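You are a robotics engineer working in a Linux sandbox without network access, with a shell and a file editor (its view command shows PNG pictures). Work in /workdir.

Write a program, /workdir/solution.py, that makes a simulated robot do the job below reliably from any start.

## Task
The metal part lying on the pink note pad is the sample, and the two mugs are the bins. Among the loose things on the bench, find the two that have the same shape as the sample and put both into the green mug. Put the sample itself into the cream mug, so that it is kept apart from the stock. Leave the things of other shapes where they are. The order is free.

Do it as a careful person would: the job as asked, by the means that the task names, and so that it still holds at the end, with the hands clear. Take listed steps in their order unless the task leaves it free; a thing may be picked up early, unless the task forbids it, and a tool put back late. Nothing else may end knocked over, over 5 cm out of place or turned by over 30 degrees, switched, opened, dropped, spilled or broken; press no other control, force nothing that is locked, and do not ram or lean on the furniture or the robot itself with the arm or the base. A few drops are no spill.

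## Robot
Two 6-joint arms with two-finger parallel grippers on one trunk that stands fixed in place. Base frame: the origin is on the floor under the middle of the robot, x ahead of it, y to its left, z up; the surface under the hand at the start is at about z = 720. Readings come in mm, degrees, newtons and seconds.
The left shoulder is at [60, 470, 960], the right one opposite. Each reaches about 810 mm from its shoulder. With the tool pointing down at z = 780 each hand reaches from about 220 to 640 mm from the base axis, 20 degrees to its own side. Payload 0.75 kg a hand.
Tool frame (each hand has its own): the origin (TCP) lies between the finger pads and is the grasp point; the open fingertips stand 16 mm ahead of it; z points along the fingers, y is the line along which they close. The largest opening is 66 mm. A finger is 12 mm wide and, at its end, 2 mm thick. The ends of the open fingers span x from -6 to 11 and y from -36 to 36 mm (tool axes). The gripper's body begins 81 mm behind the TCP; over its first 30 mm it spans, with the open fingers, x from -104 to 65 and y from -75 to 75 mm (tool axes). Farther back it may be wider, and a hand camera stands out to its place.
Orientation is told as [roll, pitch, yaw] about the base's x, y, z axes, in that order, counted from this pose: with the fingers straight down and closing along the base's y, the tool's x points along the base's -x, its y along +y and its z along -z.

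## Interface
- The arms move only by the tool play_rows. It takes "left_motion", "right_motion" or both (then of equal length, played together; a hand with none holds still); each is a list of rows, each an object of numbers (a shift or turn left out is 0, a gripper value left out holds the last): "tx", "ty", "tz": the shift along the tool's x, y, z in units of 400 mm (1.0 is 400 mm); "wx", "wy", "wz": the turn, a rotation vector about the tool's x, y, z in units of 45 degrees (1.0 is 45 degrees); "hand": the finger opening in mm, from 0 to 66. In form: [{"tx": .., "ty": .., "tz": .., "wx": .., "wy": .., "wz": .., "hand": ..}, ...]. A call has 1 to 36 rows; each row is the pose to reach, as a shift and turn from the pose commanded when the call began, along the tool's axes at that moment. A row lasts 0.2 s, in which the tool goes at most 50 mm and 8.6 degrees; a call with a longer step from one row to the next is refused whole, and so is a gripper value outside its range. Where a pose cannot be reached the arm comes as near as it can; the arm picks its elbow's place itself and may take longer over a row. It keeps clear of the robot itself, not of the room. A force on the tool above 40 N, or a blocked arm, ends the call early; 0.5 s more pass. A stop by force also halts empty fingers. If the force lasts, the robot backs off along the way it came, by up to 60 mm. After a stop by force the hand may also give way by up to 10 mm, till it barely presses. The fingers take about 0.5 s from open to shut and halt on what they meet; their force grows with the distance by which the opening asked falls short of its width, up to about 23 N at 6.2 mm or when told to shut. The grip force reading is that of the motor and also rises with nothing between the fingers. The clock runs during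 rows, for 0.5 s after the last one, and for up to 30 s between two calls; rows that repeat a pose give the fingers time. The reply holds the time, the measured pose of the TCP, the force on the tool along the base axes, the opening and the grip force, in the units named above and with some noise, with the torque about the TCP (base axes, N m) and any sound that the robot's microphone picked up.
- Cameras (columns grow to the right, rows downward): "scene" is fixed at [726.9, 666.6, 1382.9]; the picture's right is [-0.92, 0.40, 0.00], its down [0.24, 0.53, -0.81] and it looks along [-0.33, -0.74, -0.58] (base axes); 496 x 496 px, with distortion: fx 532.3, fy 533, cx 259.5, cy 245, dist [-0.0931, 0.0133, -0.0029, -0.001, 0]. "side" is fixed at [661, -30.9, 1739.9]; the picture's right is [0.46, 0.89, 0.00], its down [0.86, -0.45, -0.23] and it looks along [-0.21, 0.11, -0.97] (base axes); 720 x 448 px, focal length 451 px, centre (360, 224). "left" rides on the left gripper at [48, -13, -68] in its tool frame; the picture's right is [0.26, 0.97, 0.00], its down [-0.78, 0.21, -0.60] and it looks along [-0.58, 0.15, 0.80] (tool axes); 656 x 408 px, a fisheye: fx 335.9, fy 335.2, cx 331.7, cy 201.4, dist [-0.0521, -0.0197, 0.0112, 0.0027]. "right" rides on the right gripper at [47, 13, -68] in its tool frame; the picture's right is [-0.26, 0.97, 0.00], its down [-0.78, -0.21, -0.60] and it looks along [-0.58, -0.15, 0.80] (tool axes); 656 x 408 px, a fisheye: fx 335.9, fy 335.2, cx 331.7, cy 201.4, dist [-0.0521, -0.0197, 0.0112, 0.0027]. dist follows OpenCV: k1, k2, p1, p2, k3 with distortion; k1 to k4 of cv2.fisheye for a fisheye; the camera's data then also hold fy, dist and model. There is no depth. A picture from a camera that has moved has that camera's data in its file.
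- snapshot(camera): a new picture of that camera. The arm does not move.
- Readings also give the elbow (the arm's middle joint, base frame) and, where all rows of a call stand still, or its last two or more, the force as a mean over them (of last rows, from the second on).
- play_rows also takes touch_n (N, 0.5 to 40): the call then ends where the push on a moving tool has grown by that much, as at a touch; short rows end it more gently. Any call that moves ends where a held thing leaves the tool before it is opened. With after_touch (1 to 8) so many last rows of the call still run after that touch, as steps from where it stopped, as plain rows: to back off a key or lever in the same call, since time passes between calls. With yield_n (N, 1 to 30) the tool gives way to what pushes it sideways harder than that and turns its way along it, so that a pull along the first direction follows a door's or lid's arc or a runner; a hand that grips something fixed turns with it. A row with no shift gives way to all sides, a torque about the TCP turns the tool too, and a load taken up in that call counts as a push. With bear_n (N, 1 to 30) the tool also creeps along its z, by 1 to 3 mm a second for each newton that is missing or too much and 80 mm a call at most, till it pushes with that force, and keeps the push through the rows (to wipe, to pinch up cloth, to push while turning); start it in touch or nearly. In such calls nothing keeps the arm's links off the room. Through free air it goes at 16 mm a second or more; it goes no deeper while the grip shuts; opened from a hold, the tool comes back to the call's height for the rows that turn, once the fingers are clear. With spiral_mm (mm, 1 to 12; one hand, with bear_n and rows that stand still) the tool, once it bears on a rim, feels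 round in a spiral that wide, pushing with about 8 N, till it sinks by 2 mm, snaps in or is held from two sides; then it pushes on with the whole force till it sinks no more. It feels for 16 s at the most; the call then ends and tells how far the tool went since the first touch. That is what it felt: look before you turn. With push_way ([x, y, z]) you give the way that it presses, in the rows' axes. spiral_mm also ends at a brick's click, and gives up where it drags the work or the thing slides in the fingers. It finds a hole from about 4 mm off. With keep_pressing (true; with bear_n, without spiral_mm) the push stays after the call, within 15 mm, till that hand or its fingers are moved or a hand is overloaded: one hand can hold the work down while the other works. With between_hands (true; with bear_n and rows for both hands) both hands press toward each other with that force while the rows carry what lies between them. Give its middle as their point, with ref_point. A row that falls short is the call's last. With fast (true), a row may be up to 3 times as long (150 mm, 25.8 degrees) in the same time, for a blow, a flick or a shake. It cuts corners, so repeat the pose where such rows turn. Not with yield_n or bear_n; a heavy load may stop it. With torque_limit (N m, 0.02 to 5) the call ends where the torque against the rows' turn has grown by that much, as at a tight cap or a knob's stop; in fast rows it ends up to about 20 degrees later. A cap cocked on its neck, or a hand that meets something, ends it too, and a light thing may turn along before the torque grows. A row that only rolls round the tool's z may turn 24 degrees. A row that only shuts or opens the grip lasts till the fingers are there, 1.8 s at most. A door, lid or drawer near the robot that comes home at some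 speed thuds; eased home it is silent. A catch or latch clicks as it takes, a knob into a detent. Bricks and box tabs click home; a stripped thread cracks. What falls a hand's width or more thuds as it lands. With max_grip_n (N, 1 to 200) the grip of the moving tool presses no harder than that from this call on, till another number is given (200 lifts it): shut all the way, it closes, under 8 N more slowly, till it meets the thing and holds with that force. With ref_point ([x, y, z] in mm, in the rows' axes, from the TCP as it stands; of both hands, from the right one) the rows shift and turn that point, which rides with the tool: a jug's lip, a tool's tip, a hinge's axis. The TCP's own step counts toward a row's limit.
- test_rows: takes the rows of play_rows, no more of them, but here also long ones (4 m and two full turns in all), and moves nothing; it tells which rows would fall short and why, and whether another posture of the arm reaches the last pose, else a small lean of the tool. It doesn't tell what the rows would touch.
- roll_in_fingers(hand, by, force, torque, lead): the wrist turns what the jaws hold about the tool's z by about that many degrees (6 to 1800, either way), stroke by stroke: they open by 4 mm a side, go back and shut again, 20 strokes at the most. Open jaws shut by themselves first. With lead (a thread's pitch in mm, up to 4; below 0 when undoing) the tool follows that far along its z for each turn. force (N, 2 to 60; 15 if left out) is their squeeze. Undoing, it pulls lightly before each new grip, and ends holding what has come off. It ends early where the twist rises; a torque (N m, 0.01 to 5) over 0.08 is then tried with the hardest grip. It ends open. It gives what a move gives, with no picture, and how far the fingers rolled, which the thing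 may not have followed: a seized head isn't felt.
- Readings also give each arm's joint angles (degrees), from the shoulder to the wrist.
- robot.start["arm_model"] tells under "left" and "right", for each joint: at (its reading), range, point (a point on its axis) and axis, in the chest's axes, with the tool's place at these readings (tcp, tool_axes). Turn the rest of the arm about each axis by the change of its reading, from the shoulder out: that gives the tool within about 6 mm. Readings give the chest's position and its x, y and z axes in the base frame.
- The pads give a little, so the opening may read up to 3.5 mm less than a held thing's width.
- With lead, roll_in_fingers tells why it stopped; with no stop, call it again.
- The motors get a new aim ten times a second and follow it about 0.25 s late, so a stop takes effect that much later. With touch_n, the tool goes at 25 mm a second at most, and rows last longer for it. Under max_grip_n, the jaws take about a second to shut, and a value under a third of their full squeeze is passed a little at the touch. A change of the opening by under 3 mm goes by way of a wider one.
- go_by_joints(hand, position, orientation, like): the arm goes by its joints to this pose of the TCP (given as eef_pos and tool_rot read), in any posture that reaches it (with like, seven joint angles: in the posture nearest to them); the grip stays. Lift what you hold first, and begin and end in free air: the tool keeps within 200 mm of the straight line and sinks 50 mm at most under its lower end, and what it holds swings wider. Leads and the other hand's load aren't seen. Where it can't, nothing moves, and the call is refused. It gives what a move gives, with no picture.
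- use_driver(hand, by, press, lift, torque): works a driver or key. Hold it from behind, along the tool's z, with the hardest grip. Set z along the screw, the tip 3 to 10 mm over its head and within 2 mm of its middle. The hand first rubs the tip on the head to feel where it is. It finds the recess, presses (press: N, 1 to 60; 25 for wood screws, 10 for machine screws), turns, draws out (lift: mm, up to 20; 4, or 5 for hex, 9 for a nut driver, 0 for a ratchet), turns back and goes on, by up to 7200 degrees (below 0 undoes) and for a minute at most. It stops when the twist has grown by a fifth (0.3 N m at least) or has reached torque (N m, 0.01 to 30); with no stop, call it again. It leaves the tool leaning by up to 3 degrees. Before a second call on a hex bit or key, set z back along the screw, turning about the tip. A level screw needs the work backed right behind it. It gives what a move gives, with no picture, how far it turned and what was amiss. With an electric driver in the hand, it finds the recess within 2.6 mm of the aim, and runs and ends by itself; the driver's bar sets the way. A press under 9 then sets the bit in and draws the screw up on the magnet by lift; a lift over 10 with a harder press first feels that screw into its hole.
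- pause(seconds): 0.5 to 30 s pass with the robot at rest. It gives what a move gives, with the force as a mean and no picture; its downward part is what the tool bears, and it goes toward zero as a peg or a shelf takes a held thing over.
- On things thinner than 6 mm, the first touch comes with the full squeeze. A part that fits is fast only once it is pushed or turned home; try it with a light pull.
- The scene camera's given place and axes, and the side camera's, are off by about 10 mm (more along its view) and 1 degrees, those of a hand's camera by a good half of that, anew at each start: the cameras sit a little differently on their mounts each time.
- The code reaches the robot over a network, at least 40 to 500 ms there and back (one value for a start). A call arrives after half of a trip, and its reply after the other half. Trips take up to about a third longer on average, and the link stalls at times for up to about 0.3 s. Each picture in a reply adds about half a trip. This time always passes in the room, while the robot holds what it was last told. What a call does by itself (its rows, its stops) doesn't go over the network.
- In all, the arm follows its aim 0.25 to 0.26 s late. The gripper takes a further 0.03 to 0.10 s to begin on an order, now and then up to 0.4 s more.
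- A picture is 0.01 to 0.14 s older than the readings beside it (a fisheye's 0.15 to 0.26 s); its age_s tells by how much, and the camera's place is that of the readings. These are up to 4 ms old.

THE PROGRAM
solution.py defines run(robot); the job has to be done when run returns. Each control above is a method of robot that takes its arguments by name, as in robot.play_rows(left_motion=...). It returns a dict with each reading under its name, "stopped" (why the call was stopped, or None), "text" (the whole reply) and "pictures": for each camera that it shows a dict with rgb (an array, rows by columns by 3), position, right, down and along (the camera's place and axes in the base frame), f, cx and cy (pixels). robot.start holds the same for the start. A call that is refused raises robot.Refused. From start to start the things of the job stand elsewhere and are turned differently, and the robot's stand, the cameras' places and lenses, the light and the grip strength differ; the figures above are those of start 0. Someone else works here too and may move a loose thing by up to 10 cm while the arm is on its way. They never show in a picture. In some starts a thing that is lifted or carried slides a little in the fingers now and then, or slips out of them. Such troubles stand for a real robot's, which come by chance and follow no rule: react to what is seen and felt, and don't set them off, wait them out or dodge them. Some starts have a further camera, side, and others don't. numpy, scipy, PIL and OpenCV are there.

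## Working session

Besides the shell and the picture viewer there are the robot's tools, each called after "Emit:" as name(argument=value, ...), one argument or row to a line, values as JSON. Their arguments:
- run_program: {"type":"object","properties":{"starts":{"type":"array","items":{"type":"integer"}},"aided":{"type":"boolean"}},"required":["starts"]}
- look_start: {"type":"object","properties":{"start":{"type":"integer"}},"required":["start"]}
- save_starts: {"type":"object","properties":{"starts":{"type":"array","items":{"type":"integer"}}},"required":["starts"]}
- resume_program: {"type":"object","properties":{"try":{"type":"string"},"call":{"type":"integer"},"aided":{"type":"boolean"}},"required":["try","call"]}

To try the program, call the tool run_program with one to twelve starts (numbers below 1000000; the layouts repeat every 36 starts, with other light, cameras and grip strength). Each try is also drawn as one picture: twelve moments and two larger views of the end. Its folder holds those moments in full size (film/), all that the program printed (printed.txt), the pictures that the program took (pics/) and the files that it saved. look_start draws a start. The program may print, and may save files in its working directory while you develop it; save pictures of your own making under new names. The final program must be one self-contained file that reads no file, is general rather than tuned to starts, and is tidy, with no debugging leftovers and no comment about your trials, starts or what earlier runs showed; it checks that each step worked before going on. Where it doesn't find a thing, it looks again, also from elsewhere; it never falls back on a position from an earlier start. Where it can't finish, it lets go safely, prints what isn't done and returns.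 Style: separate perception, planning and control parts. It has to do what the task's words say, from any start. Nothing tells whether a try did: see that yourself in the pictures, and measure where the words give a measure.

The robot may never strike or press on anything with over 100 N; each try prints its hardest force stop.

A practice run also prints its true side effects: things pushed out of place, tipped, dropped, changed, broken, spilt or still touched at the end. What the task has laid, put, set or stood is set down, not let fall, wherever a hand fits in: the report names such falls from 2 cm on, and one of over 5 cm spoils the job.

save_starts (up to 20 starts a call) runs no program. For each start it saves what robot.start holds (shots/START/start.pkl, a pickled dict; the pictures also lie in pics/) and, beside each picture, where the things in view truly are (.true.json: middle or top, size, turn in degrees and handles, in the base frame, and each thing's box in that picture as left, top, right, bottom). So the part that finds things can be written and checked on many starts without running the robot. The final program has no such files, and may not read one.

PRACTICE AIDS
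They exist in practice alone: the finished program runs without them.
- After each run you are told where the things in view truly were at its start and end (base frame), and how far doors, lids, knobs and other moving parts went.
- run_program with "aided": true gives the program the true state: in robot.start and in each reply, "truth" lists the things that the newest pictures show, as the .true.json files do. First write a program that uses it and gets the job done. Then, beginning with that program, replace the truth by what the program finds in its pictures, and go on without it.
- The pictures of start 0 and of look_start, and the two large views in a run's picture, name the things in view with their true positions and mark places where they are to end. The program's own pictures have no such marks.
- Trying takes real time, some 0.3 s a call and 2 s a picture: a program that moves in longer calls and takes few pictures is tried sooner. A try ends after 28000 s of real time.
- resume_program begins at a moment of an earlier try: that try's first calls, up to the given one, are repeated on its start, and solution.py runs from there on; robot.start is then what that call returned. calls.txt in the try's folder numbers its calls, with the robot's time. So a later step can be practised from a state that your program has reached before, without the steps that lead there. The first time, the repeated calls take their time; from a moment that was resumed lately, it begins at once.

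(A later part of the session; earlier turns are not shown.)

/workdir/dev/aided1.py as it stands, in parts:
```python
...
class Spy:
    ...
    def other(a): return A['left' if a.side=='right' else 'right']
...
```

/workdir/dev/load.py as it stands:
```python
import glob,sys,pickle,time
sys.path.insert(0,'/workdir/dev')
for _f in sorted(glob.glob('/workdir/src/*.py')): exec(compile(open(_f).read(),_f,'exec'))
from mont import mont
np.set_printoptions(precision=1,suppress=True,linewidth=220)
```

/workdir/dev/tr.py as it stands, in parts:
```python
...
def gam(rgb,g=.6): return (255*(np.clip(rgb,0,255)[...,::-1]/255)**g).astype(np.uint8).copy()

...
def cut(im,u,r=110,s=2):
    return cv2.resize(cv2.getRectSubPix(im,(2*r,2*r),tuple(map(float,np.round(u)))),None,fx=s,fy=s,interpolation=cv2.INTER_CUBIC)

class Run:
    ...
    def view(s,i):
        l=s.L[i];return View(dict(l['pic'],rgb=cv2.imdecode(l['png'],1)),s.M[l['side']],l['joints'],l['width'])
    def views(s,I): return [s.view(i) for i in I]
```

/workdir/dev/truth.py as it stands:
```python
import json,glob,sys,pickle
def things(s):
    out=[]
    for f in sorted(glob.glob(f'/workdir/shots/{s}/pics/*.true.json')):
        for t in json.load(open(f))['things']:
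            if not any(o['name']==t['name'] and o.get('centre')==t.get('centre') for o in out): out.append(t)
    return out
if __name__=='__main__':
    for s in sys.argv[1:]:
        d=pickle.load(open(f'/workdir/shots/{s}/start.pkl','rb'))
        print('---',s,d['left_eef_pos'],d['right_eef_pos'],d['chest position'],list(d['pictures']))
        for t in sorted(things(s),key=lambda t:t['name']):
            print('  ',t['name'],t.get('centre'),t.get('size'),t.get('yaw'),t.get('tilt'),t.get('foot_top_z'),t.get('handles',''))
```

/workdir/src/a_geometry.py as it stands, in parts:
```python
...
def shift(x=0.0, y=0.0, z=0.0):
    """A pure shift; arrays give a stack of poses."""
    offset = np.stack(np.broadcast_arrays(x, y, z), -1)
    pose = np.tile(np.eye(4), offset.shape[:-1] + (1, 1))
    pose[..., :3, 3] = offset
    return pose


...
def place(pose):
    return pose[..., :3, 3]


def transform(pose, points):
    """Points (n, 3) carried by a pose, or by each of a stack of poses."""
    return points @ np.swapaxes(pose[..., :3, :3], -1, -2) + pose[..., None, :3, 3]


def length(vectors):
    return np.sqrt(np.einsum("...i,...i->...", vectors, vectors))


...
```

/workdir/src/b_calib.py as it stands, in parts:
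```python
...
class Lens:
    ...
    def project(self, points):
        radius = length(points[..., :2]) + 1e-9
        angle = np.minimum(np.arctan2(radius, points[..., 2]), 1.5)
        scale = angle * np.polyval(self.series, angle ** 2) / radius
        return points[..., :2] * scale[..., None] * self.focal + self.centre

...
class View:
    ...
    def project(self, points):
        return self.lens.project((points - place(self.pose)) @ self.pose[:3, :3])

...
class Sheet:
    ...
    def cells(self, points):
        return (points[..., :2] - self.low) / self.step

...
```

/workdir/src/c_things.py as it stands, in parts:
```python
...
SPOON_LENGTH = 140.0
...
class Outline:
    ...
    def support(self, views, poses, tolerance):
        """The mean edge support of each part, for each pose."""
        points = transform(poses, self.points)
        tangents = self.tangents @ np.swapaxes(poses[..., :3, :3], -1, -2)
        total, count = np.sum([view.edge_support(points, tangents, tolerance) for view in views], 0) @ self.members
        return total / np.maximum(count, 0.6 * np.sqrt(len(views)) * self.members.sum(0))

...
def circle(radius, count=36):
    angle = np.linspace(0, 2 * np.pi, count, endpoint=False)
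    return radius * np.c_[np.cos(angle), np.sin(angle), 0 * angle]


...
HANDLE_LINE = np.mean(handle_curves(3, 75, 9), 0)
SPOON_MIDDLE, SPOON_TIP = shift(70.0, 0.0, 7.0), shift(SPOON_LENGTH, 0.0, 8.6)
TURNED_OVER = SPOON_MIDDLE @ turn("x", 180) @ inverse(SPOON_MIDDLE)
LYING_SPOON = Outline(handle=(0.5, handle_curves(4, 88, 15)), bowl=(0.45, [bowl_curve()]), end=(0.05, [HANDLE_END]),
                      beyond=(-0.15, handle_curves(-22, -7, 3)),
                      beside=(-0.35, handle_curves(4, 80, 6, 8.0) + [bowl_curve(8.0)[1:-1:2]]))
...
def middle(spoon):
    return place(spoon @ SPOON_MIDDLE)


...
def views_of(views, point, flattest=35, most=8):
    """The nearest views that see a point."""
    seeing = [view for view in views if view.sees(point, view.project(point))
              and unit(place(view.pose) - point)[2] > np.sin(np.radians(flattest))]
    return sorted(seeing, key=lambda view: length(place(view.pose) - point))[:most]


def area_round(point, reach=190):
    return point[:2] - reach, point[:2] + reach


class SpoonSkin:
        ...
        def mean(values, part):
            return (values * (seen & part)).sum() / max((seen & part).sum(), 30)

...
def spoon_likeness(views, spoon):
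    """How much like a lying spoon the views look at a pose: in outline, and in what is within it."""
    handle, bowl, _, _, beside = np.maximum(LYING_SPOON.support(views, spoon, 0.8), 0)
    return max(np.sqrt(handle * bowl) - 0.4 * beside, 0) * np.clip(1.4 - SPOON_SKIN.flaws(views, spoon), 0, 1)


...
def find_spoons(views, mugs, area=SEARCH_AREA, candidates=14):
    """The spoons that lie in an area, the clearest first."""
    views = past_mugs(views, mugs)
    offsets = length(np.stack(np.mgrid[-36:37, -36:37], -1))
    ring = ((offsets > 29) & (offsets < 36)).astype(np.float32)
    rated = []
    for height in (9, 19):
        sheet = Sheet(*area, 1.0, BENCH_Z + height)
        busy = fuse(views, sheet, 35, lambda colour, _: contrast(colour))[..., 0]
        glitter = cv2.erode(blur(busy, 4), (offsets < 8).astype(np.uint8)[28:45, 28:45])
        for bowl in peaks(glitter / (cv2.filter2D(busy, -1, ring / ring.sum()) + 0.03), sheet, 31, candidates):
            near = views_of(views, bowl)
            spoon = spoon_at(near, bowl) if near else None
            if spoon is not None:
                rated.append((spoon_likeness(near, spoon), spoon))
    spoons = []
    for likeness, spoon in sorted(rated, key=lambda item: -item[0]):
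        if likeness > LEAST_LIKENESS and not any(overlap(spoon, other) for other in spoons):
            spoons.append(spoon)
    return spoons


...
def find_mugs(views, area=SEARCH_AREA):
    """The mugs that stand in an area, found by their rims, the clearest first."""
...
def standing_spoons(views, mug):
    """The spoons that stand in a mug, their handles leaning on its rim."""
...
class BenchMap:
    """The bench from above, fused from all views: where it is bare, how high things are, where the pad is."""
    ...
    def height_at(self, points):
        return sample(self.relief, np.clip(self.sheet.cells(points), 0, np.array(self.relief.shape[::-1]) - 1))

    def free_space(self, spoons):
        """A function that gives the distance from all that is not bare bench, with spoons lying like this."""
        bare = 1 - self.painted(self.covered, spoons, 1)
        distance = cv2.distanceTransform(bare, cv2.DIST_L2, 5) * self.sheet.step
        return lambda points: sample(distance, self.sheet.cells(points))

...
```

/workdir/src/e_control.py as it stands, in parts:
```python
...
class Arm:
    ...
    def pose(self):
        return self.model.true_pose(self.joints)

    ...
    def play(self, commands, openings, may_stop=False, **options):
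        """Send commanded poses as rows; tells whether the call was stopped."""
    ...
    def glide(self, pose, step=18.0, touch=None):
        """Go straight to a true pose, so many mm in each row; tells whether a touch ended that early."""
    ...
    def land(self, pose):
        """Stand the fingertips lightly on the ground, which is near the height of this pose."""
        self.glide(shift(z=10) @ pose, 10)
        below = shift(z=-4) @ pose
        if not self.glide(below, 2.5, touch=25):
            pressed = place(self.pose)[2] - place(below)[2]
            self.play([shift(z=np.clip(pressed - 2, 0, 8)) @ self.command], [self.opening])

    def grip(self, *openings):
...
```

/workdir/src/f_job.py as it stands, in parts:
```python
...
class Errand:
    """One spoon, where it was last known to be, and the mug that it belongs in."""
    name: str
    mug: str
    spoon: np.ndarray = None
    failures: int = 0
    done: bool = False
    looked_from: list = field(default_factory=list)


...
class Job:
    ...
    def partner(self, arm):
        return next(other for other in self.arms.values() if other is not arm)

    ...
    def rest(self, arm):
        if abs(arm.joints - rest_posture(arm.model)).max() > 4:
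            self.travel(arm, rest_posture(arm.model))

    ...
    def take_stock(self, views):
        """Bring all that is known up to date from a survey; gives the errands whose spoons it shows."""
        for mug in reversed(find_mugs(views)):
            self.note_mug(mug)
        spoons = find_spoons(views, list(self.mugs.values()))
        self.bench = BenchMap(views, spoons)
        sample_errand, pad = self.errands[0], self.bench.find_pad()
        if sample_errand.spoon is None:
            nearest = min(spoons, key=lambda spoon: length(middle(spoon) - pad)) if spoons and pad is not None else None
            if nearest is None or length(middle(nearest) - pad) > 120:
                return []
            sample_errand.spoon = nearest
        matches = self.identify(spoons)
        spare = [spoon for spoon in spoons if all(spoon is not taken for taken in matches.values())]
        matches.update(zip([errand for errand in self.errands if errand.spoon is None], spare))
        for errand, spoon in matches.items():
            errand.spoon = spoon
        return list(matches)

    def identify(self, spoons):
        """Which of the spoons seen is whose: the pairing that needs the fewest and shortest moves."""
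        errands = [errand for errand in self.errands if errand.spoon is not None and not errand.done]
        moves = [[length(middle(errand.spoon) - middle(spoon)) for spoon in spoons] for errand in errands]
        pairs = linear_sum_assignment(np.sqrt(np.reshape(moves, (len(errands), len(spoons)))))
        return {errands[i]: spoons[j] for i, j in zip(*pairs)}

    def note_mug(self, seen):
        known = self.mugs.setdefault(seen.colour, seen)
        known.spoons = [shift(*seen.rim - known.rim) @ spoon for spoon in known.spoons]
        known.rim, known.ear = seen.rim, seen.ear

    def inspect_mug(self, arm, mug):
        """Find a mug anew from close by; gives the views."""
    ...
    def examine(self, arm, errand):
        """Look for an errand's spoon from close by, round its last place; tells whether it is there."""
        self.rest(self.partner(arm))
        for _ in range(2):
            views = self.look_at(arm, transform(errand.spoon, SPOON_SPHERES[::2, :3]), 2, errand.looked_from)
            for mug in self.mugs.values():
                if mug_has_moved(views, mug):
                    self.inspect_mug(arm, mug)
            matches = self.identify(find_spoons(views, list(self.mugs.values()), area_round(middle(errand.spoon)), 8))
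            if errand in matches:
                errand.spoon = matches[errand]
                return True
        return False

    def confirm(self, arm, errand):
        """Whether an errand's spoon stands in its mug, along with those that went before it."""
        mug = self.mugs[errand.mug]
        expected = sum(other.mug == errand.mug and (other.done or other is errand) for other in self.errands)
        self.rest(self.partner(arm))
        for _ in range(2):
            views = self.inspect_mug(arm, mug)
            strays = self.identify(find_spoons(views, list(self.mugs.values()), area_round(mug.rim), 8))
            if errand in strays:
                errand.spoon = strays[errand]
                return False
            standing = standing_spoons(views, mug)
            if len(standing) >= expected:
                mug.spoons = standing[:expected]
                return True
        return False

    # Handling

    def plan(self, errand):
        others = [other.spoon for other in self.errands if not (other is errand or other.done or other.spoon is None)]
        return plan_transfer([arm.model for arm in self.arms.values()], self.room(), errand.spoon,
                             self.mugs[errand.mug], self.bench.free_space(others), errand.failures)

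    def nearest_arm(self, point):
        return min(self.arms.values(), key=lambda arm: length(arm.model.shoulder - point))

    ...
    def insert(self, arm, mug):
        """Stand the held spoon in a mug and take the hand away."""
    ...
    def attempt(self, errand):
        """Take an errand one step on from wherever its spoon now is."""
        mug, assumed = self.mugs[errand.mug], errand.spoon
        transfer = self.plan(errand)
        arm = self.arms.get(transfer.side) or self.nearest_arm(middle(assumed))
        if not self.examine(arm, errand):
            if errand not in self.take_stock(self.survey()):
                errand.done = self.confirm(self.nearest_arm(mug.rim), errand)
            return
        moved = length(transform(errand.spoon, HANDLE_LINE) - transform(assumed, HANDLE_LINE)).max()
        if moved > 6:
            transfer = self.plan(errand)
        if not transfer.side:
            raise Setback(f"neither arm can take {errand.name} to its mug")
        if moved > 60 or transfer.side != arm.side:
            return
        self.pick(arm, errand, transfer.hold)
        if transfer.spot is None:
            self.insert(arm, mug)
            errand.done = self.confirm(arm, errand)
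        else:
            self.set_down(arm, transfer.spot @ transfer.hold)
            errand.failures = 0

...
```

```bash
cd /workdir && sed -n '66,78p;228,239p' runs/009_start0/spy.txt | cut -c1-420
```

```text
66 snapshot right None     ('t', 462, 207, 727, 1, 0) ('m', 612, 229, 767, -75, 0) ('t', 316, -15, 727, -151, 0) ('t', 495, -170, 736, -90, 1) ('m', 652, -118, 767, 48, 0)
67 play_rows right 114.8  [484.0, -241.9, 850.8] [9.6, 5.1, -7.9] 33.9 ('t', 462, 207, 727, 1, 0) ('m', 612, 229, 767, -75, 0) ('t', 316, -15, 727, -151, 0) ('t', 495, -170, 736, -90, 1) ('m', 652, -118, 767, 48, 0)
68 go_by_joints right 116.9  [495.2, -149.3, 793.6] [-19.1, -14.8, 2.1] 33.9 ('t', 462, 207, 727, 1, 0) ('m', 612, 229, 767, -75, 0) ('t', 316, -15, 727, -151, 0) ('t', 495, -170, 736, -90, 1) ('m', 652, -118, 767, 48, 0)
69 pause seconds 118.3     ('t', 462, 207, 727, 1, 0) ('m', 612, 229, 767, -75, 0) ('t', 316, -15, 727, -151, 0) ('t', 495, -170, 736, -90, 1) ('m', 652, -118, 767, 48, 0)
70 snapshot right None     ('t', 462, 207, 727, 1, 0) ('m', 612, 229, 767, -75, 0) ('t', 316, -15, 727, -151, 0) ('t', 495, -170, 736, -90, 1) ('m', 652, -118, 767, 48, 0)
71 play_rows right 120.2  [495.8, -149.2, 792.7] [-20.3, -15.9, 3.0] 22.0 ('t', 462, 207, 727, 1, 0) ('m', 612, 229, 767, -75, 0) ('t', 316, -15, 727, -151, 0) ('t', 495, -170, 736, -90, 1) ('m', 652, -118, 767, 48, 0)
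72 play_rows right 122.2  [497.7, -145.3, 761.3] [-0.9, -1.1, 5.2] 22.0 ('t', 462, 207, 727, 1, 0) ('m', 612, 229, 767, -75, 0) ('t', 316, -15, 727, -151, 0) ('t', 495, -170, 736, -90, 1) ('m', 652, -118, 767, 48, 0)
73 play_rows right 124.9 stopped in row 9 (right hand): the force on the tool changed by as much as was asked; the commanded pose now lies on the row's line, as far along as the tool got [497.6, -145.1, 747.6] [12.4, 9.5, 0.9] 22.0 ('t', 462, 207, 727, 1, 0) ('m', 612, 229, 767, -75, 0) ('t', 316, -15, 727, -151, 0) ('t', 495, -170, 736, -90, 1) ('m', 652, -118, 767, 48, 0)
74 play_rows right 126.8  [497.5, -144.8, 747.7] [-0.8, -1.4, -0.2] 6.7 ('t', 462, 207, 727, 1, 0) ('m', 612, 229, 767, -75, 0) ('t', 316, -15, 727, -151, 0) ('t', 496, -170, 736, -89, 7) ('m', 652, -118, 767, 48, 0)
75 play_rows right 129.3 stopped in row 6 (right hand): the held thing left the tool; the commanded pose is now the measured one [500.2, -143.1, 813.8] [13.4, 10.2, 0.6] 0.0 ('t', 462, 207, 727, 1, 0) ('m', 612, 229, 767, -75, 0) ('t', 316, -15, 727, -151, 0) ('t', 499, -163, 735, -91, 13) ('m', 652, -118, 767, 48, 0)
76 play_rows right 131.9  [499.7, -143.4, 812.5] [0.0, -0.3, -0.4] 22.0 ('t', 462, 207, 727, 1, 0) ('m', 612, 229, 767, -75, 0) ('t', 316, -15, 727, -151, 0) ('t', 499, -163, 735, -91, 13) ('m', 652, -118, 767, 48, 0)
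77 play_rows right 133.6  [502.5, -142.0, 870.0] [-1.7, -1.4, -9.1] 22.0 ('t', 462, 207, 727, 1, 0) ('m', 612, 229, 767, -75, 0) ('t', 316, -15, 727, -151, 0) ('t', 499, -163, 735, -91, 13) ('m', 652, -118, 767, 48, 0)
78 play_rows right 135.6  [502.4, -141.3, 870.5] [-2.1, -0.9, -0.1] 66.1 ('t', 462, 207, 727, 1, 0) ('m', 612, 229, 767, -75, 0) ('t', 316, -15, 727, -151, 0) ('t', 499, -163, 735, -91, 13) ('m', 652, -118, 767, 48, 0)
228 play_rows left 389.6  [451.9, 299.3, 849.9] [8.0, -2.4, -5.4] 33.9 ('t', 462, 207, 727, 1, 0) ('m', 612, 229, 767, -75, 0) ('t', 603, 222, 792, 95, 70) ('t', 651, -115, 789, -129, 65) ('m', 652, -118, 767, 48, 0)
229 go_by_joints left 391.6  [436.6, 214.4, 781.6] [-10.7, 8.4, 4.2] 33.9 ('t', 462, 207, 727, 1, 0) ('m', 612, 229, 767, -75, 0) ('t', 603, 222, 792, 95, 70) ('t', 651, -115, 789, -129, 65) ('m', 652, -118, 767, 48, 0)
230 pause seconds 393.0     ('t', 462, 207, 727, 1, 0) ('m', 612, 229, 767, -75, 0) ('t', 603, 222, 792, 95, 70) ('t', 651, -115, 789, -129, 65) ('m', 652, -118, 767, 48, 0)
231 snapshot left None     ('t', 462, 207, 727, 1, 0) ('m', 612, 229, 767, -75, 0) ('t', 603, 222, 792, 95, 70) ('t', 651, -115, 789, -129, 65) ('m', 652, -118, 767, 48, 0)
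232 play_rows left 395.2  [437.5, 213.3, 781.2] [-10.3, 7.6, 4.3] 22.0 ('t', 462, 207, 727, 1, 0) ('m', 612, 229, 767, -75, 0) ('t', 603, 222, 792, 95, 70) ('t', 651, -115, 789, -129, 65) ('m', 652, -118, 767, 48, 0)
233 play_rows left 397.1  [437.1, 212.8, 747.1] [-1.1, 2.4, 4.9] 22.0 ('t', 462, 207, 727, 1, 0) ('m', 612, 229, 767, -75, 0) ('t', 603, 222, 792, 95, 70) ('t', 651, -115, 789, -129, 65) ('m', 652, -118, 767, 48, 0)
234 play_rows left 399.4  [436.5, 212.3, 736.4] [-8.8, 5.4, 14.1] 20.9 ('t', 462, 207, 727, 1, 0) ('m', 612, 229, 767, -75, 0) ('t', 603, 222, 792, 95, 70) ('t', 651, -115, 789, -129, 65) ('m', 652, -118, 767, 48, 0)
235 play_rows left 400.5  [436.5, 212.3, 736.3] [-5.9, 3.5, 12.8] 20.9 ('t', 462, 207, 727, 1, 0) ('m', 612, 229, 767, -75, 0) ('t', 603, 222, 792, 95, 70) ('t', 651, -115, 789, -129, 65) ('m', 652, -118, 767, 48, 0)
236 play_rows left 402.4  [438.4, 212.0, 736.7] [-3.5, 0.8, 6.1] 6.4 ('t', 464, 205, 727, 1, 1) ('m', 612, 229, 767, -75, 0) ('t', 603, 222, 792, 95, 70) ('t', 651, -115, 789, -129, 65) ('m', 652, -118, 767, 48, 0)
237 play_rows left 404.6  [437.5, 212.1, 790.7] [-1.1, 1.4, -9.6] 0.0 ('t', 456, 203, 727, 2, 18) ('m', 612, 229, 767, -75, 0) ('t', 603, 222, 792, 95, 70) ('t', 651, -115, 789, -129, 65) ('m', 652, -118, 767, 48, 0)
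238 play_rows left 407.5  [436.7, 211.4, 791.3] [-3.5, 2.3, -0.6] 22.0 ('t', 456, 203, 727, 2, 18) ('m', 612, 229, 767, -75, 0) ('t', 603, 222, 792, 95, 70) ('t', 651, -115, 789, -129, 65) ('m', 652, -118, 767, 48, 0)
239 play_rows left 409.1  [435.4, 211.9, 835.9] [-1.5, 2.0, -9.2] 22.0 ('t', 456, 203, 727, 2, 18) ('m', 612, 229, 767, -75, 0) ('t', 603, 222, 792, 95, 70) ('t', 651, -115, 789, -129, 65) ('m', 652, -118, 767, 48, 0)
```

```bash
cd /workdir && ls runs; grep -l "held thing left" runs/*/printed.txt runs/*/spy.txt runs/*/calls.txt 2>/dev/null; for r in runs/00[0-8]*; do echo == $r; grep -i -m4 "left the tool\|slip\|lost" $r/printed.txt | cut -c1-200; done; cat dev/aided1.py | head -110
```

```text
003_start0
004_start0
004_start15
004_start16
005_start0
006_start1
006_start2
006_start3
006_start34
006_start4
006_start5
007_start0
008_start0
009_start0
runs/006_start1/printed.txt
runs/006_start34/printed.txt
runs/006_start4/printed.txt
runs/006_start5/printed.txt
runs/007_start0/printed.txt
runs/009_start0/printed.txt
runs/006_start1/spy.txt
runs/006_start34/spy.txt
runs/006_start4/spy.txt
runs/006_start5/spy.txt
runs/007_start0/spy.txt
runs/009_start0/spy.txt
== runs/003_start0
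== runs/004_start0
== runs/004_start15
== runs/004_start16
== runs/005_start0
== runs/006_start1
 5.1 r [ 24 -25   0   0] via 280 0 -160 down [-1.1 -0.2  1.9] lift 8.1 [47.  -1.3 10.5]; SETBACK 108 the right arm stopped: stopped (right hand): the held thing left the tool; the commanded pose is no
== runs/006_start2
== runs/006_start3
== runs/006_start34
 3.6 r [24  0  0  0] down [-0.8  0.2 -1.2] SETBACK 195 the right arm stopped: stopped in row 4 (right hand): the held thing left the tool; the commanded pose is now the measured one
== runs/006_start4
 1.4 l [24 15  0  0] down [ 0.8 -0.5 -0.8] lift 8.7 [36.6 -3.5 40.5]; SETBACK 158 the left arm stopped: stopped (left hand): the held thing left the tool; the commanded pose is now the measured one
== runs/006_start5
load.Setback: the right arm stopped: stopped in row 1 (right hand): the held thing left the tool; the commanded pose is now the measured one
== runs/007_start0
load.Setback: the left arm stopped: stopped in row 1 (left hand): the held thing left the tool; the commanded pose is now the measured one
== runs/008_start0
import sys; sys.path.insert(0,'/workdir/dev')
from tr import *
class Spy:
    def __init__(s,r): s.r=r;s.start=r.start;s.Refused=r.Refused;s.truth=r.start.get('truth');s.log=open('spy.txt','w');s.n=0
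    def __getattr__(s,n):
        def f(**k):
            o=getattr(s.r,n)(**k);s.n+=1
            if 'truth' in o: s.truth=o['truth']
            if n=='snapshot': s.pic=o['pictures'][k['camera']]
            print(s.n,n,k.get('hand',k.get('camera',list(k)[0])),o.get('time_s'),o['stopped'],[(t['name'][0],t['centre'],t['yaw'],t['tilt']) for t in o.get('truth',[]) if t['name'] in('mug','teaspoon')],file=s.log,flush=True)
            if o['stopped']: print(o['text'],file=s.log,flush=True)
            return o
        return f
def run(robot):
    robot=Spy(robot);A={s:Arm(robot,s) for s in SIDES};LOG=[]
    def say(*a): print(*a,file=robot.log,flush=True)
    def look(a,tag,**k):
        v=a.look();LOG.append(dict(tag=tag,side=a.side,pic=robot.pic,joints=a.joints,width=a.width,truth=robot.truth,poses={s:A[s].pose for s in SIDES},**k));say('LOOK',len(LOG)-1,tag);return v
    def other(a): return A['left' if a.side=='right' else 'right']
    mugs=[]
    def room(a): o=other(a);return Room(mugs,arm_spheres(o.model,o.joints))
    def travel(a,q,held=None):
        sp=hand_spheres(a.opening)
        if held is not None: sp=np.vstack([sp,carried(inverse(held),SPOON_SPHERES)])
        r=plan_route(a.model,room(a),a.joints,q,sp)
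        if r is None: raise Setback('no route')
        for s in r:a.swing(s)
        say('travel',len(r),place(a.pose)-place(a.model.true_pose(q)))
    V=[];A['right'].swing(rest_posture(A['right'].model))
    for a in A.values():
        v=[]
        for q in survey_postures(a.model): a.swing(q);v.append(look(a,'survey'))
        a.swing(rest_posture(a.model));a.model.mount,e=fit_mount(v);V+=v
    for v in V:v.locate()
    n,X=calibrate([a.model for a in A.values()],V,link_views(V));print(n,np.percentile(X[:,2],[5,10,25]))
    def alltruth(L):
        T=[]
        for l in L:
            for t in l['truth']:
                if t['name'] in('mug','teaspoon') and not any(o['name']==t['name'] and length(np.array(o['centre'])-t['centre'])<5 for o in T):T.append(t)
        return T
    TT=[]
    for l in LOG:
        for t in l['truth']:
            if t.get('centre') and not any(o['name']==t['name'] and length(np.array(o['centre'])-t['centre'])<5 for o in TT):TT.append(t)
    mugs,sp=from_truth(TT);M=[a.model for a in A.values()]
    def update(k):
        ms,ss=from_truth(robot.truth)
        for m in ms:
            o=min(mugs,key=lambda o:length(o.rim-m.rim))
            if length(o.rim-m.rim)>3: print('mug moved',o.rim,m.rim,robot.n)
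            o.rim,o.handle=m.rim,m.handle
        ss=[x for x in ss if all(length(place(x)-place(o))>8 for j,o in enumerate(sp) if j>k)]
        if ss:
            x=min(ss,key=lambda x:length(place(x)-place(sp[k])))
            if length(place(x)-place(sp[k]))>3: print('spoon moved',place(sp[k]),place(x),robot.n);sp[k]=x;return True
    def inhand(a,tag):
        T=[t for t in robot.truth if t['name']=='teaspoon' and length(t['centre']-place(a.pose))<90]
        print(tag,a.width,*[transform(inverse(a.pose),np.array([t['centre']]))[0] for t in T],end='; ')
    def deliver(k,mug):
        p=sp[k];t=plan_transfer(M,Room(mugs),p,mug,free_truth(TT,p));print('\n',desc(t),end=' ')
        if t.hold is None: return True
        a=A[t.side];o=other(a);G=p@t.hold;mid=place(p@shift(70));qh=a.model.joints_for(shift(z=45)@G)
        if abs(o.joints-rest_posture(o.model)).max()>3: travel(o,rest_posture(o.model))
        travel(a,plan_look(a.model,room(a),mid,lambda c,q:abs(q-qh).max(-1)/60+4*(1-unit(c-mid)[:,2])));look(a,'near')
        if update(k): return
        travel(a,qh);look(a,'hover')
        if update(k): return
        a.opening=GRASP_OPENING;a.settle(shift(z=12)@G);look(a,'low')
        if update(k): a.glide(shift(z=45)@G);a.grip(66);return
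        a.glide(shift(z=-6)@G,6);print('down',place(a.pose)-place(G),end=' ')
        a.grip(20,14,8,0,0);say('grip',a.width,place(a.pose)-place(G))
        a.glide(shift(z=45)@G);look(a,'lifted',held=t.hold);inhand(a,'lift')
        if a.width<2: raise Setback('empty')
        if t.spot is not None:
            S=t.spot@t.hold;travel(a,a.model.joints_for(shift(z=45)@S),t.hold);look(a,'carried',held=t.hold);inhand(a,'car')
            a.glide(shift(z=10)@S);a.glide(shift(z=-2)@S,6);a.grip(12,20,28,28);a.glide(shift(z=45)@S);a.grip(66);sp[k]=t.spot;return
        c,T,b=plan_insertion(a.model,Room(mugs),mug,t.hold)
        tgt=mug.rim+[0,0,50];qi=a.model.joints_for(shift(z=125)@T,b)
        r=Room(mugs,np.vstack([arm_spheres(a.model,q) for q in(qi,a.model.joints_for(T,b))]))
        qo=plan_look(o.model,r,tgt,lambda c,q:8*(1-abs(unit(c-tgt)@T[:3,1])),(230,290,360,440),(15,25,35,50))
        travel(a,qi,t.hold);look(a,'over',held=t.hold)
        if a.width<2: raise Setback('empty')
        travel(o,qo);look(o,'watch',held=t.hold);inhand(a,'over');was=mug.rim;update(k)
        if length(was-mug.rim)>3:
            travel(o,rest_posture(o.model));c,T,b=plan_insertion(a.model,Room(mugs),mug,t.hold);travel(a,a.model.joints_for(shift(z=125)@T,b),t.hold)
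        a.settle(shift(z=6)@T,3);look(o,'in',held=t.hold);inhand(a,'in');look(a,'inown',held=t.hold)
        a.grip(12,20,28,28,28)
        a.glide(shift(z=90)@T);a.grip(66);look(o,'released');travel(o,rest_posture(o.model))
        travel(a,plan_look(a.model,room(a),mug.rim,lambda c,q:8*(1-unit(c-mug.rim)[:,2])));look(a,'check')
        return True
    try:
      for k in range(3):
        for attempt in range(6):
            try:
                if deliver(k,mugs[k==2]):break
            except (Setback,robot.Refused) as e:
                print('SETBACK',robot.n,e)
                for a in A.values():
                    if a.opening<60:
                        look(a,'lost')
                        if a.pose[2,3]<800:a.glide(shift(z=40)@a.pose)
                        a.grip(66)
                for a in A.values(): travel(a,rest_posture(a.model));look(a,'rest')
    finally:
        pickle.dump(dict(start=robot.start,log=LOG,cal={s:(A[s].model.mount,A[s].model.errors) for s in SIDES}),open('data.pkl','wb'))
```

```bash
cd /workdir && cat dev/t_crop.py dev/mont.py; sed -n '282p' runs/009_start0/spy.txt | cut -c1-300; python3 - <<'E'
import sys; sys.path.insert(0,'dev')
from tr import *
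R=Run('9_0');ims=[]
for i in (44,45,46,56,57,58,59,60,61):
    v=R.view(i);ims.append(cut(gam(v.rgb),v.project(np.array([613,236,820.])),90,2))
cv2.imwrite('/tmp/a.png',np.vstack([np.hstack(ims[i:i+3]) for i in (0,3,6)]))
E
```

```text
from tr import *
from truth import things
def crop(v,p,s=2.):
    x,y=np.meshgrid(np.arange(-15,155,1/s),np.arange(-28,28,1/s));P=transform(p,np.stack([x,y,np.interp(x,[0,22,84,140],[2,2,12,7])],-1).reshape(-1,3)).reshape(x.shape+(3,))
    return gam(sample(v.rgb,v.project(P)))
if __name__=='__main__':
  ims=[]
  for r in sys.argv[1:]:
    d,M,V,L=load_run(r);V=V[:18];s=int(r.split('start')[1]);tm,ts=from_truth(things(s%36))
    for t in ts:
        near=views_of(V,middle(t));p,l=refine_spoon(near,t,(5,5,2,1,1,4));print(r,len(near),'%.2f'%l,middle(p)-middle(t),turn_vector(inverse(t)@p),(100*SPOON.support(near,p,.8)).round())
        c=[crop(v,p) for v in near[:5]];ims+=c+[c[0]*0]*(5-len(c))
  mont(ims,'m1.png',5,1)
import sys,cv2,numpy as np
def mont(files,out,cols,scale=1.0,gamma=1.0):
    ims=[cv2.imread(f) if isinstance(f,str) else f for f in files]
    ims=[i for i in ims if i is not None]
    h=max(i.shape[0] for i in ims);w=max(i.shape[1] for i in ims)
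    rows=(len(ims)+cols-1)//cols
    M=np.zeros((rows*h,cols*w,3),np.uint8)
    for k,i in enumerate(ims):
        if i.ndim==2: i=np.dstack([i]*3)
        M[k//cols*h:k//cols*h+i.shape[0],k%cols*w:k%cols*w+i.shape[1]]=i
    if scale!=1: M=cv2.resize(M,None,fx=scale,fy=scale,interpolation=cv2.INTER_AREA if scale<1 else cv2.INTER_CUBIC)
    if gamma!=1: M=(255*(M/255.)**gamma).astype(np.uint8)
    cv2.imwrite(out,M)
if __name__=='__main__':
    mont(sys.argv[4:],sys.argv[1],int(sys.argv[2]),float(sys.argv[3]))
282 snapshot left None     ('t', 606, 230, 790, 91, 65) ('m', 612, 229, 767, -75, 0) ('t', 603, 223, 791, 95, 69) ('t', 651, -115, 789, -129, 65) ('m', 652, -118, 767, 48, 0)
```

View /tmp/a.png

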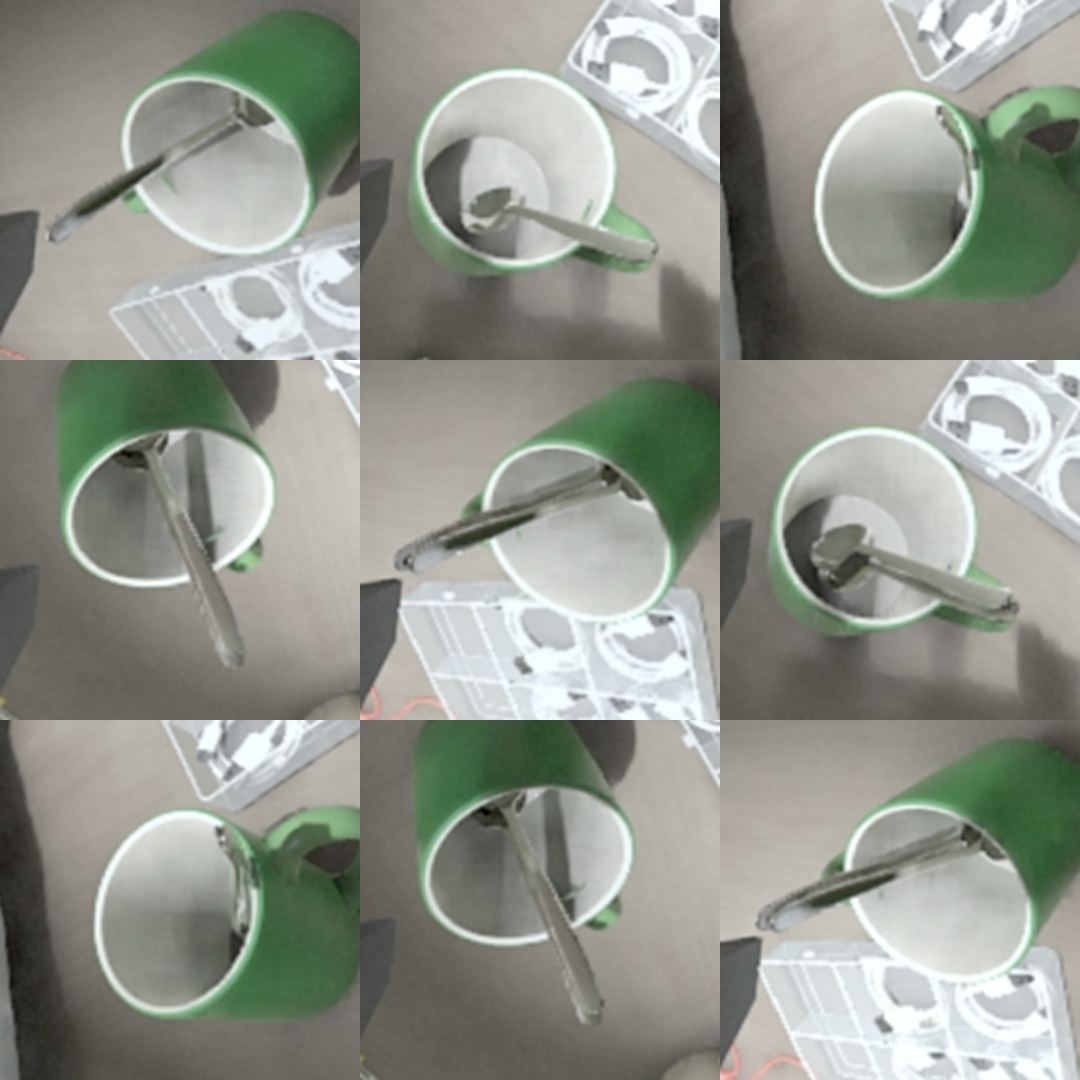

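```bash
cd /workdir && cat dev/t_det.py dev/t_near.py; grep "find_spoons" runs/009_start0/job.txt | tail -32 | grep -v "\[\]" | cut -c1-200
```

```text
from tr import *
import load
from truth import things
load.LEAST_LIKENESS=.1
for r in sys.argv[1:]:
    d,M,V,L=load_run(r);V=V[:18];s=int(r.split('start')[1]);tm,ts=from_truth(things(s%36))
    t1=time.time();G=find_mugs(V);t2=time.time();S=find_spoons(V,G);t3=time.time()
    print(r,'t %.1f %.1f'%(t2-t1,t3-t2));W=[v.past([g.body for g in G]) for v in V]
    for p in S[:5]:
        t=min(ts,key=lambda t:length(middle(t)-middle(p)));e=middle(p)-middle(t)
        print('   spoon %.2f'%spoon_likeness(views_of(W,place(p@shift(116))),p),*((e,turn_vector(inverse(t)@p)) if length(e)<20 else('FALSE',middle(p))))
    for g in G[:3]:
        t=min(tm,key=lambda t:length(t.rim-g.rim));print('   mug',g.green,g.rim-t.rim,(g.ear-t.ear+180)%360-180)
from tr import *
import load
load.LEAST_LIKENESS=.12
A=[];B=[];C=[]
for r in sys.argv[1:]:
    d,M,V,L=load_run(r);G=find_mugs(V[:18])
    for i,(v,l) in enumerate(zip(V,L)):
        if l['tag']=='near':
            tm,ts=from_truth(l['truth']);c=place(v.pose)+v.pose[:3,2]*(place(v.pose)[2]-720)/-v.pose[2,2]
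            t0=time.time();S=find_spoons([v],G,area_round(c),8);print(r,i,'t %.1f'%(time.time()-t0),len(ts),end=':')
            for p in S:
                t=min(ts+[np.eye(4)],key=lambda t:length(middle(t)-middle(p)));e=middle(p)-middle(t)
                print('  %.2f'%spoon_likeness(past_mugs([v],G),p),*((e.round(),turn_vector(inverse(t)@p).round()) if length(e)<20 else('FALSE',middle(p).round())),end='')
            print()
        if l['tag']=='check':
            g=min(G,key=lambda g:length(v.project(g.rim)-[330,100]));load.LEAST_CLARITY=.2;t0=time.time();S=standing_spoons([v],g);load.LEAST_CLARITY=.42
            print('  check',i,'t %.1f'%(time.time()-t0),[(100*STANDING_SPOON.support([v],p,.7)).round() for p in S],refine_rim([v],g.rim)[0]-g.rim,'%.2f'%refine_rim([v],g.rim)[1])
            A.append(cut(draw(v,[(transform(p,STANDING_SPOON.points[:29]),c) for p,c in zip(S,[(0,255,0),(255,255,0),(0,0,255),(255,0,255)])]),v.project(g.rim)))
mont(A,'m1.png',4)
131 find_spoons 30-31 ['(322 -16 725 y-150 p-1)0.57']
144 find_spoons 33-34 ['(400 -32 725 y-147 p-2)0.31']
152 find_spoons 35-36 ['(397 -33 727 y-145 p-0)0.48']
182 find_spoons 38-39 ['(399 -41 732 y-41 p2)0.34']
221 find_spoons 44-46 ['(471 208 730 y1 p-2)0.60']
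227 find_spoons 47-48 ['(469 207 727 y1 p0)0.43']
246 find_spoons 50-51 ['(463 202 727 y1 p-0)0.50']
298 find_spoons 62-63 ['(714 185 733 y95 p11 OVER)0.26']
372 find_spoons 68-85 ['(781 281 728 y-156 p-6)0.01']
459 find_spoons 108-110 ['(758 279 729 y-160 p6 OVER)0.26']
473 find_spoons 113-114 ['(814 298 725 y0 p-3)0.27']
480 find_spoons 115-116 ['(726 120 726 y97 p-2)0.37']
651 find_spoons 149-166 ['(784 281 727 y-157 p-0)0.02']
```

```bash
cd /workdir && python3 - <<'E'
import sys; sys.path.insert(0,'dev')
from tr import *
R=Run('9_0');V=R.views(range(18));G=find_mugs(V);S=find_spoons(V,G);B=BenchMap(V,S)
im=np.clip(B.colour*110+128,0,255).astype(np.uint8)[...,::-1].copy()
m=np.dstack([B.covered*120,B.covered*120,(B.relief-740)*1.9]).astype(np.uint8).copy()
for p in [(714,185),(781,281),(758,279),(814,298),(726,120)]:
    print(p,B.height_at(np.array([*p,720.])));c=tuple(B.sheet.cells(np.array(p)).astype(int).tolist());cv2.circle(im,c,4,(0,0,255));cv2.circle(m,c,4,(0,255,255))
cv2.imwrite('/tmp/a.png',cv2.resize(np.hstack([im,m]),None,fx=1.4,fy=1.4))
E
```

```text
(714, 185) 746.6667
(781, 281) 748.3334
(758, 279) 751.6666
(814, 298) 740.0
(726, 120) 766.6357
```

View /tmp/a.png

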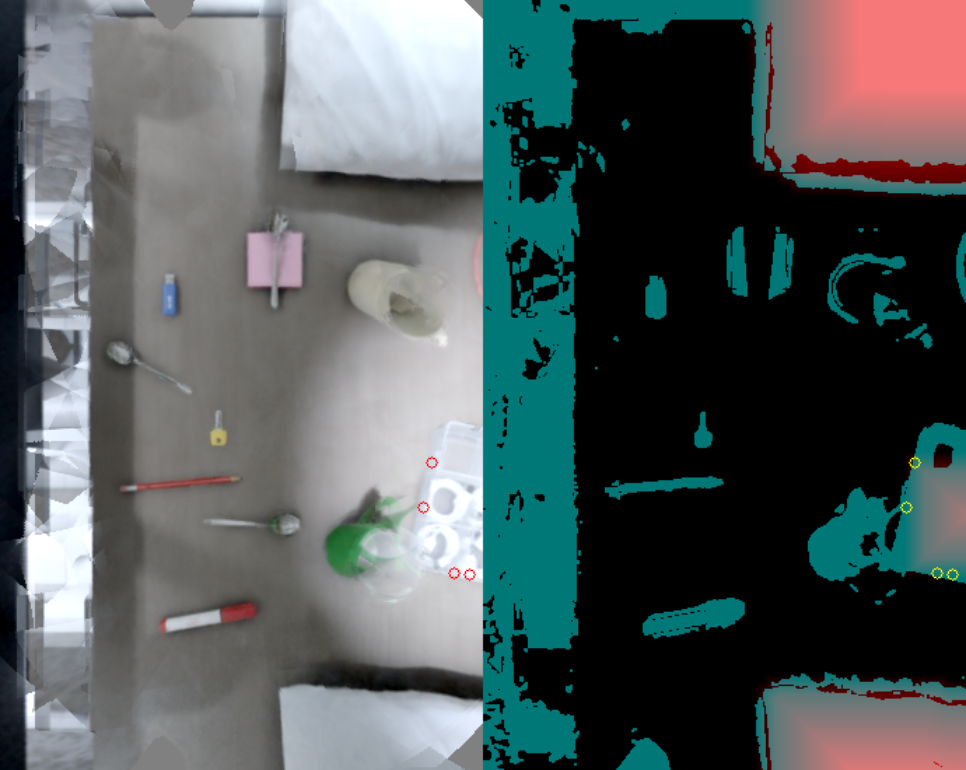

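```bash
cd /workdir && python3 - <<'E'
import re
def sub(f,a,b):
    s=open(f).read();assert s.count(a)==1,(f,a,s.count(a));open(f,'w').write(s.replace(a,b))
sub('src/e_control.py','''        """Stand the fingertips lightly on the ground, which is near the height of this pose."""
        self.glide(shift(z=10) @ pose, 10)
        below = shift(z=-4) @ pose
        if not self.glide(below, 2.5, touch=25):
            pressed = place(self.pose)[2] - place(below)[2]
            self.play([shift(z=np.clip(pressed - 2, 0, 8)) @ self.command], [self.opening])
''','''        """Stand the fingertips lightly on the ground, which is near the height of this pose or a little lower."""
        self.glide(shift(z=10) @ pose, 10)
        for depth in np.arange(4, max(place(pose @ FINGERTIP)[2] - BENCH_Z, 0) + 9, 4):
            below = shift(z=-depth) @ pose
            if self.glide(below, 2.5, touch=25):
                return
            held_up = place(self.pose)[2] - place(below)[2]
            if held_up > 2:
                self.play([shift(z=min(held_up - 2, 8)) @ self.command], [self.opening])
                return
''')
sub('src/c_things.py','''                rated.append((spoon_likeness(near, spoon), spoon))
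''','''                rated.append((spoon_likeness(views, spoon), spoon))
''')
sub('src/c_things.py','''    handle, bowl, _, _, beside = np.maximum(LYING_SPOON.support(views, spoon, 0.8), 0)
''','''    views = views_of(views, place(spoon @ SPOON_BOWL))
    if not views:
        return 0.0
    handle, bowl, _, _, beside = np.maximum(LYING_SPOON.support(views, spoon, 0.8), 0)
''')
sub('src/c_things.py','''SPOON_MIDDLE, SPOON_TIP = shift(70.0, 0.0, 7.0), shift(SPOON_LENGTH, 0.0, 8.6)''','''SPOON_MIDDLE, SPOON_BOWL, SPOON_TIP = shift([70.0, 116.0, SPOON_LENGTH], 0.0, [7.0, 9.0, 8.6])''')
sub('src/f_job.py','''        spoons = find_spoons(views, list(self.mugs.values()))
        self.bench = BenchMap(views, spoons)
''','''        spoons = find_spoons(views, list(self.mugs.values()))
        self.bench = BenchMap(views, spoons)
        spoons = list(filter(self.bench.is_low_round, spoons))
''')
sub('src/f_job.py','''            matches = self.identify(find_spoons(views, list(self.mugs.values()), area_round(middle(errand.spoon)), 8))
''','''            matches = self.spoons_round(middle(errand.spoon), views)
''')
sub('src/f_job.py','''    def note_mug(self, seen):''','''    def spoons_round(self, point, views):
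        """The spoons that lie near a point, each under its errand."""
        spoons = find_spoons(views, list(self.mugs.values()), area_round(point), 8)
        return self.identify(list(filter(self.bench.is_low_round, spoons)))

    def note_mug(self, seen):''')
sub('src/c_things.py','''    def free_space(self, spoons):''','''    def is_low_round(self, spoon):
        """Whether an outline lies clear of bulky things, whose edges can look like a spoon's."""
        return self.height_at(transform(spoon, LYING_SPOON.points)).mean() < BENCH_Z + 24

    def free_space(self, spoons):''')
s=open('src/f_job.py').read();a=s.index('    def confirm(');b=s.index('    # Handling')
s=s[:a]+'''    def confirm(self, arm, errand, may_be_nested):
        """Whether an errand's spoon stands in its mug. Two spoons can nest so closely that they look like one."""
        mug = self.mugs[errand.mug]
        expected = sum(other.mug == errand.mug and (other.done or other is errand) for other in self.errands)
        self.rest(self.partner(arm))
        for _ in range(2):
            views = self.inspect_mug(arm, mug)
            strays = self.spoons_round(mug.rim, views)
            if errand in strays:
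                errand.spoon = strays[errand]
                return False
            mug.spoons = standing_spoons(views, mug)[:expected] or mug.spoons
            if len(mug.spoons) >= (1 if may_be_nested else expected):
                return True
        return False

'''+s[b:]
s=s.replace("errand.done = self.confirm(self.nearest_arm(mug.rim), errand)","errand.misses += 1\n                errand.done = self.confirm(self.nearest_arm(mug.rim), errand,\n                                           errand.misses > 2 and length((middle(assumed) - mug.rim)[:2]) < 150)")
s=s.replace("            errand.done = self.confirm(arm, errand)","            errand.done = self.confirm(arm, errand, True)")
s=s.replace("    failures: int = 0\n","    failures: int = 0\n    misses: int = 0\n")
open('src/f_job.py','w').write(s)
E
```

```text
(no output)
```

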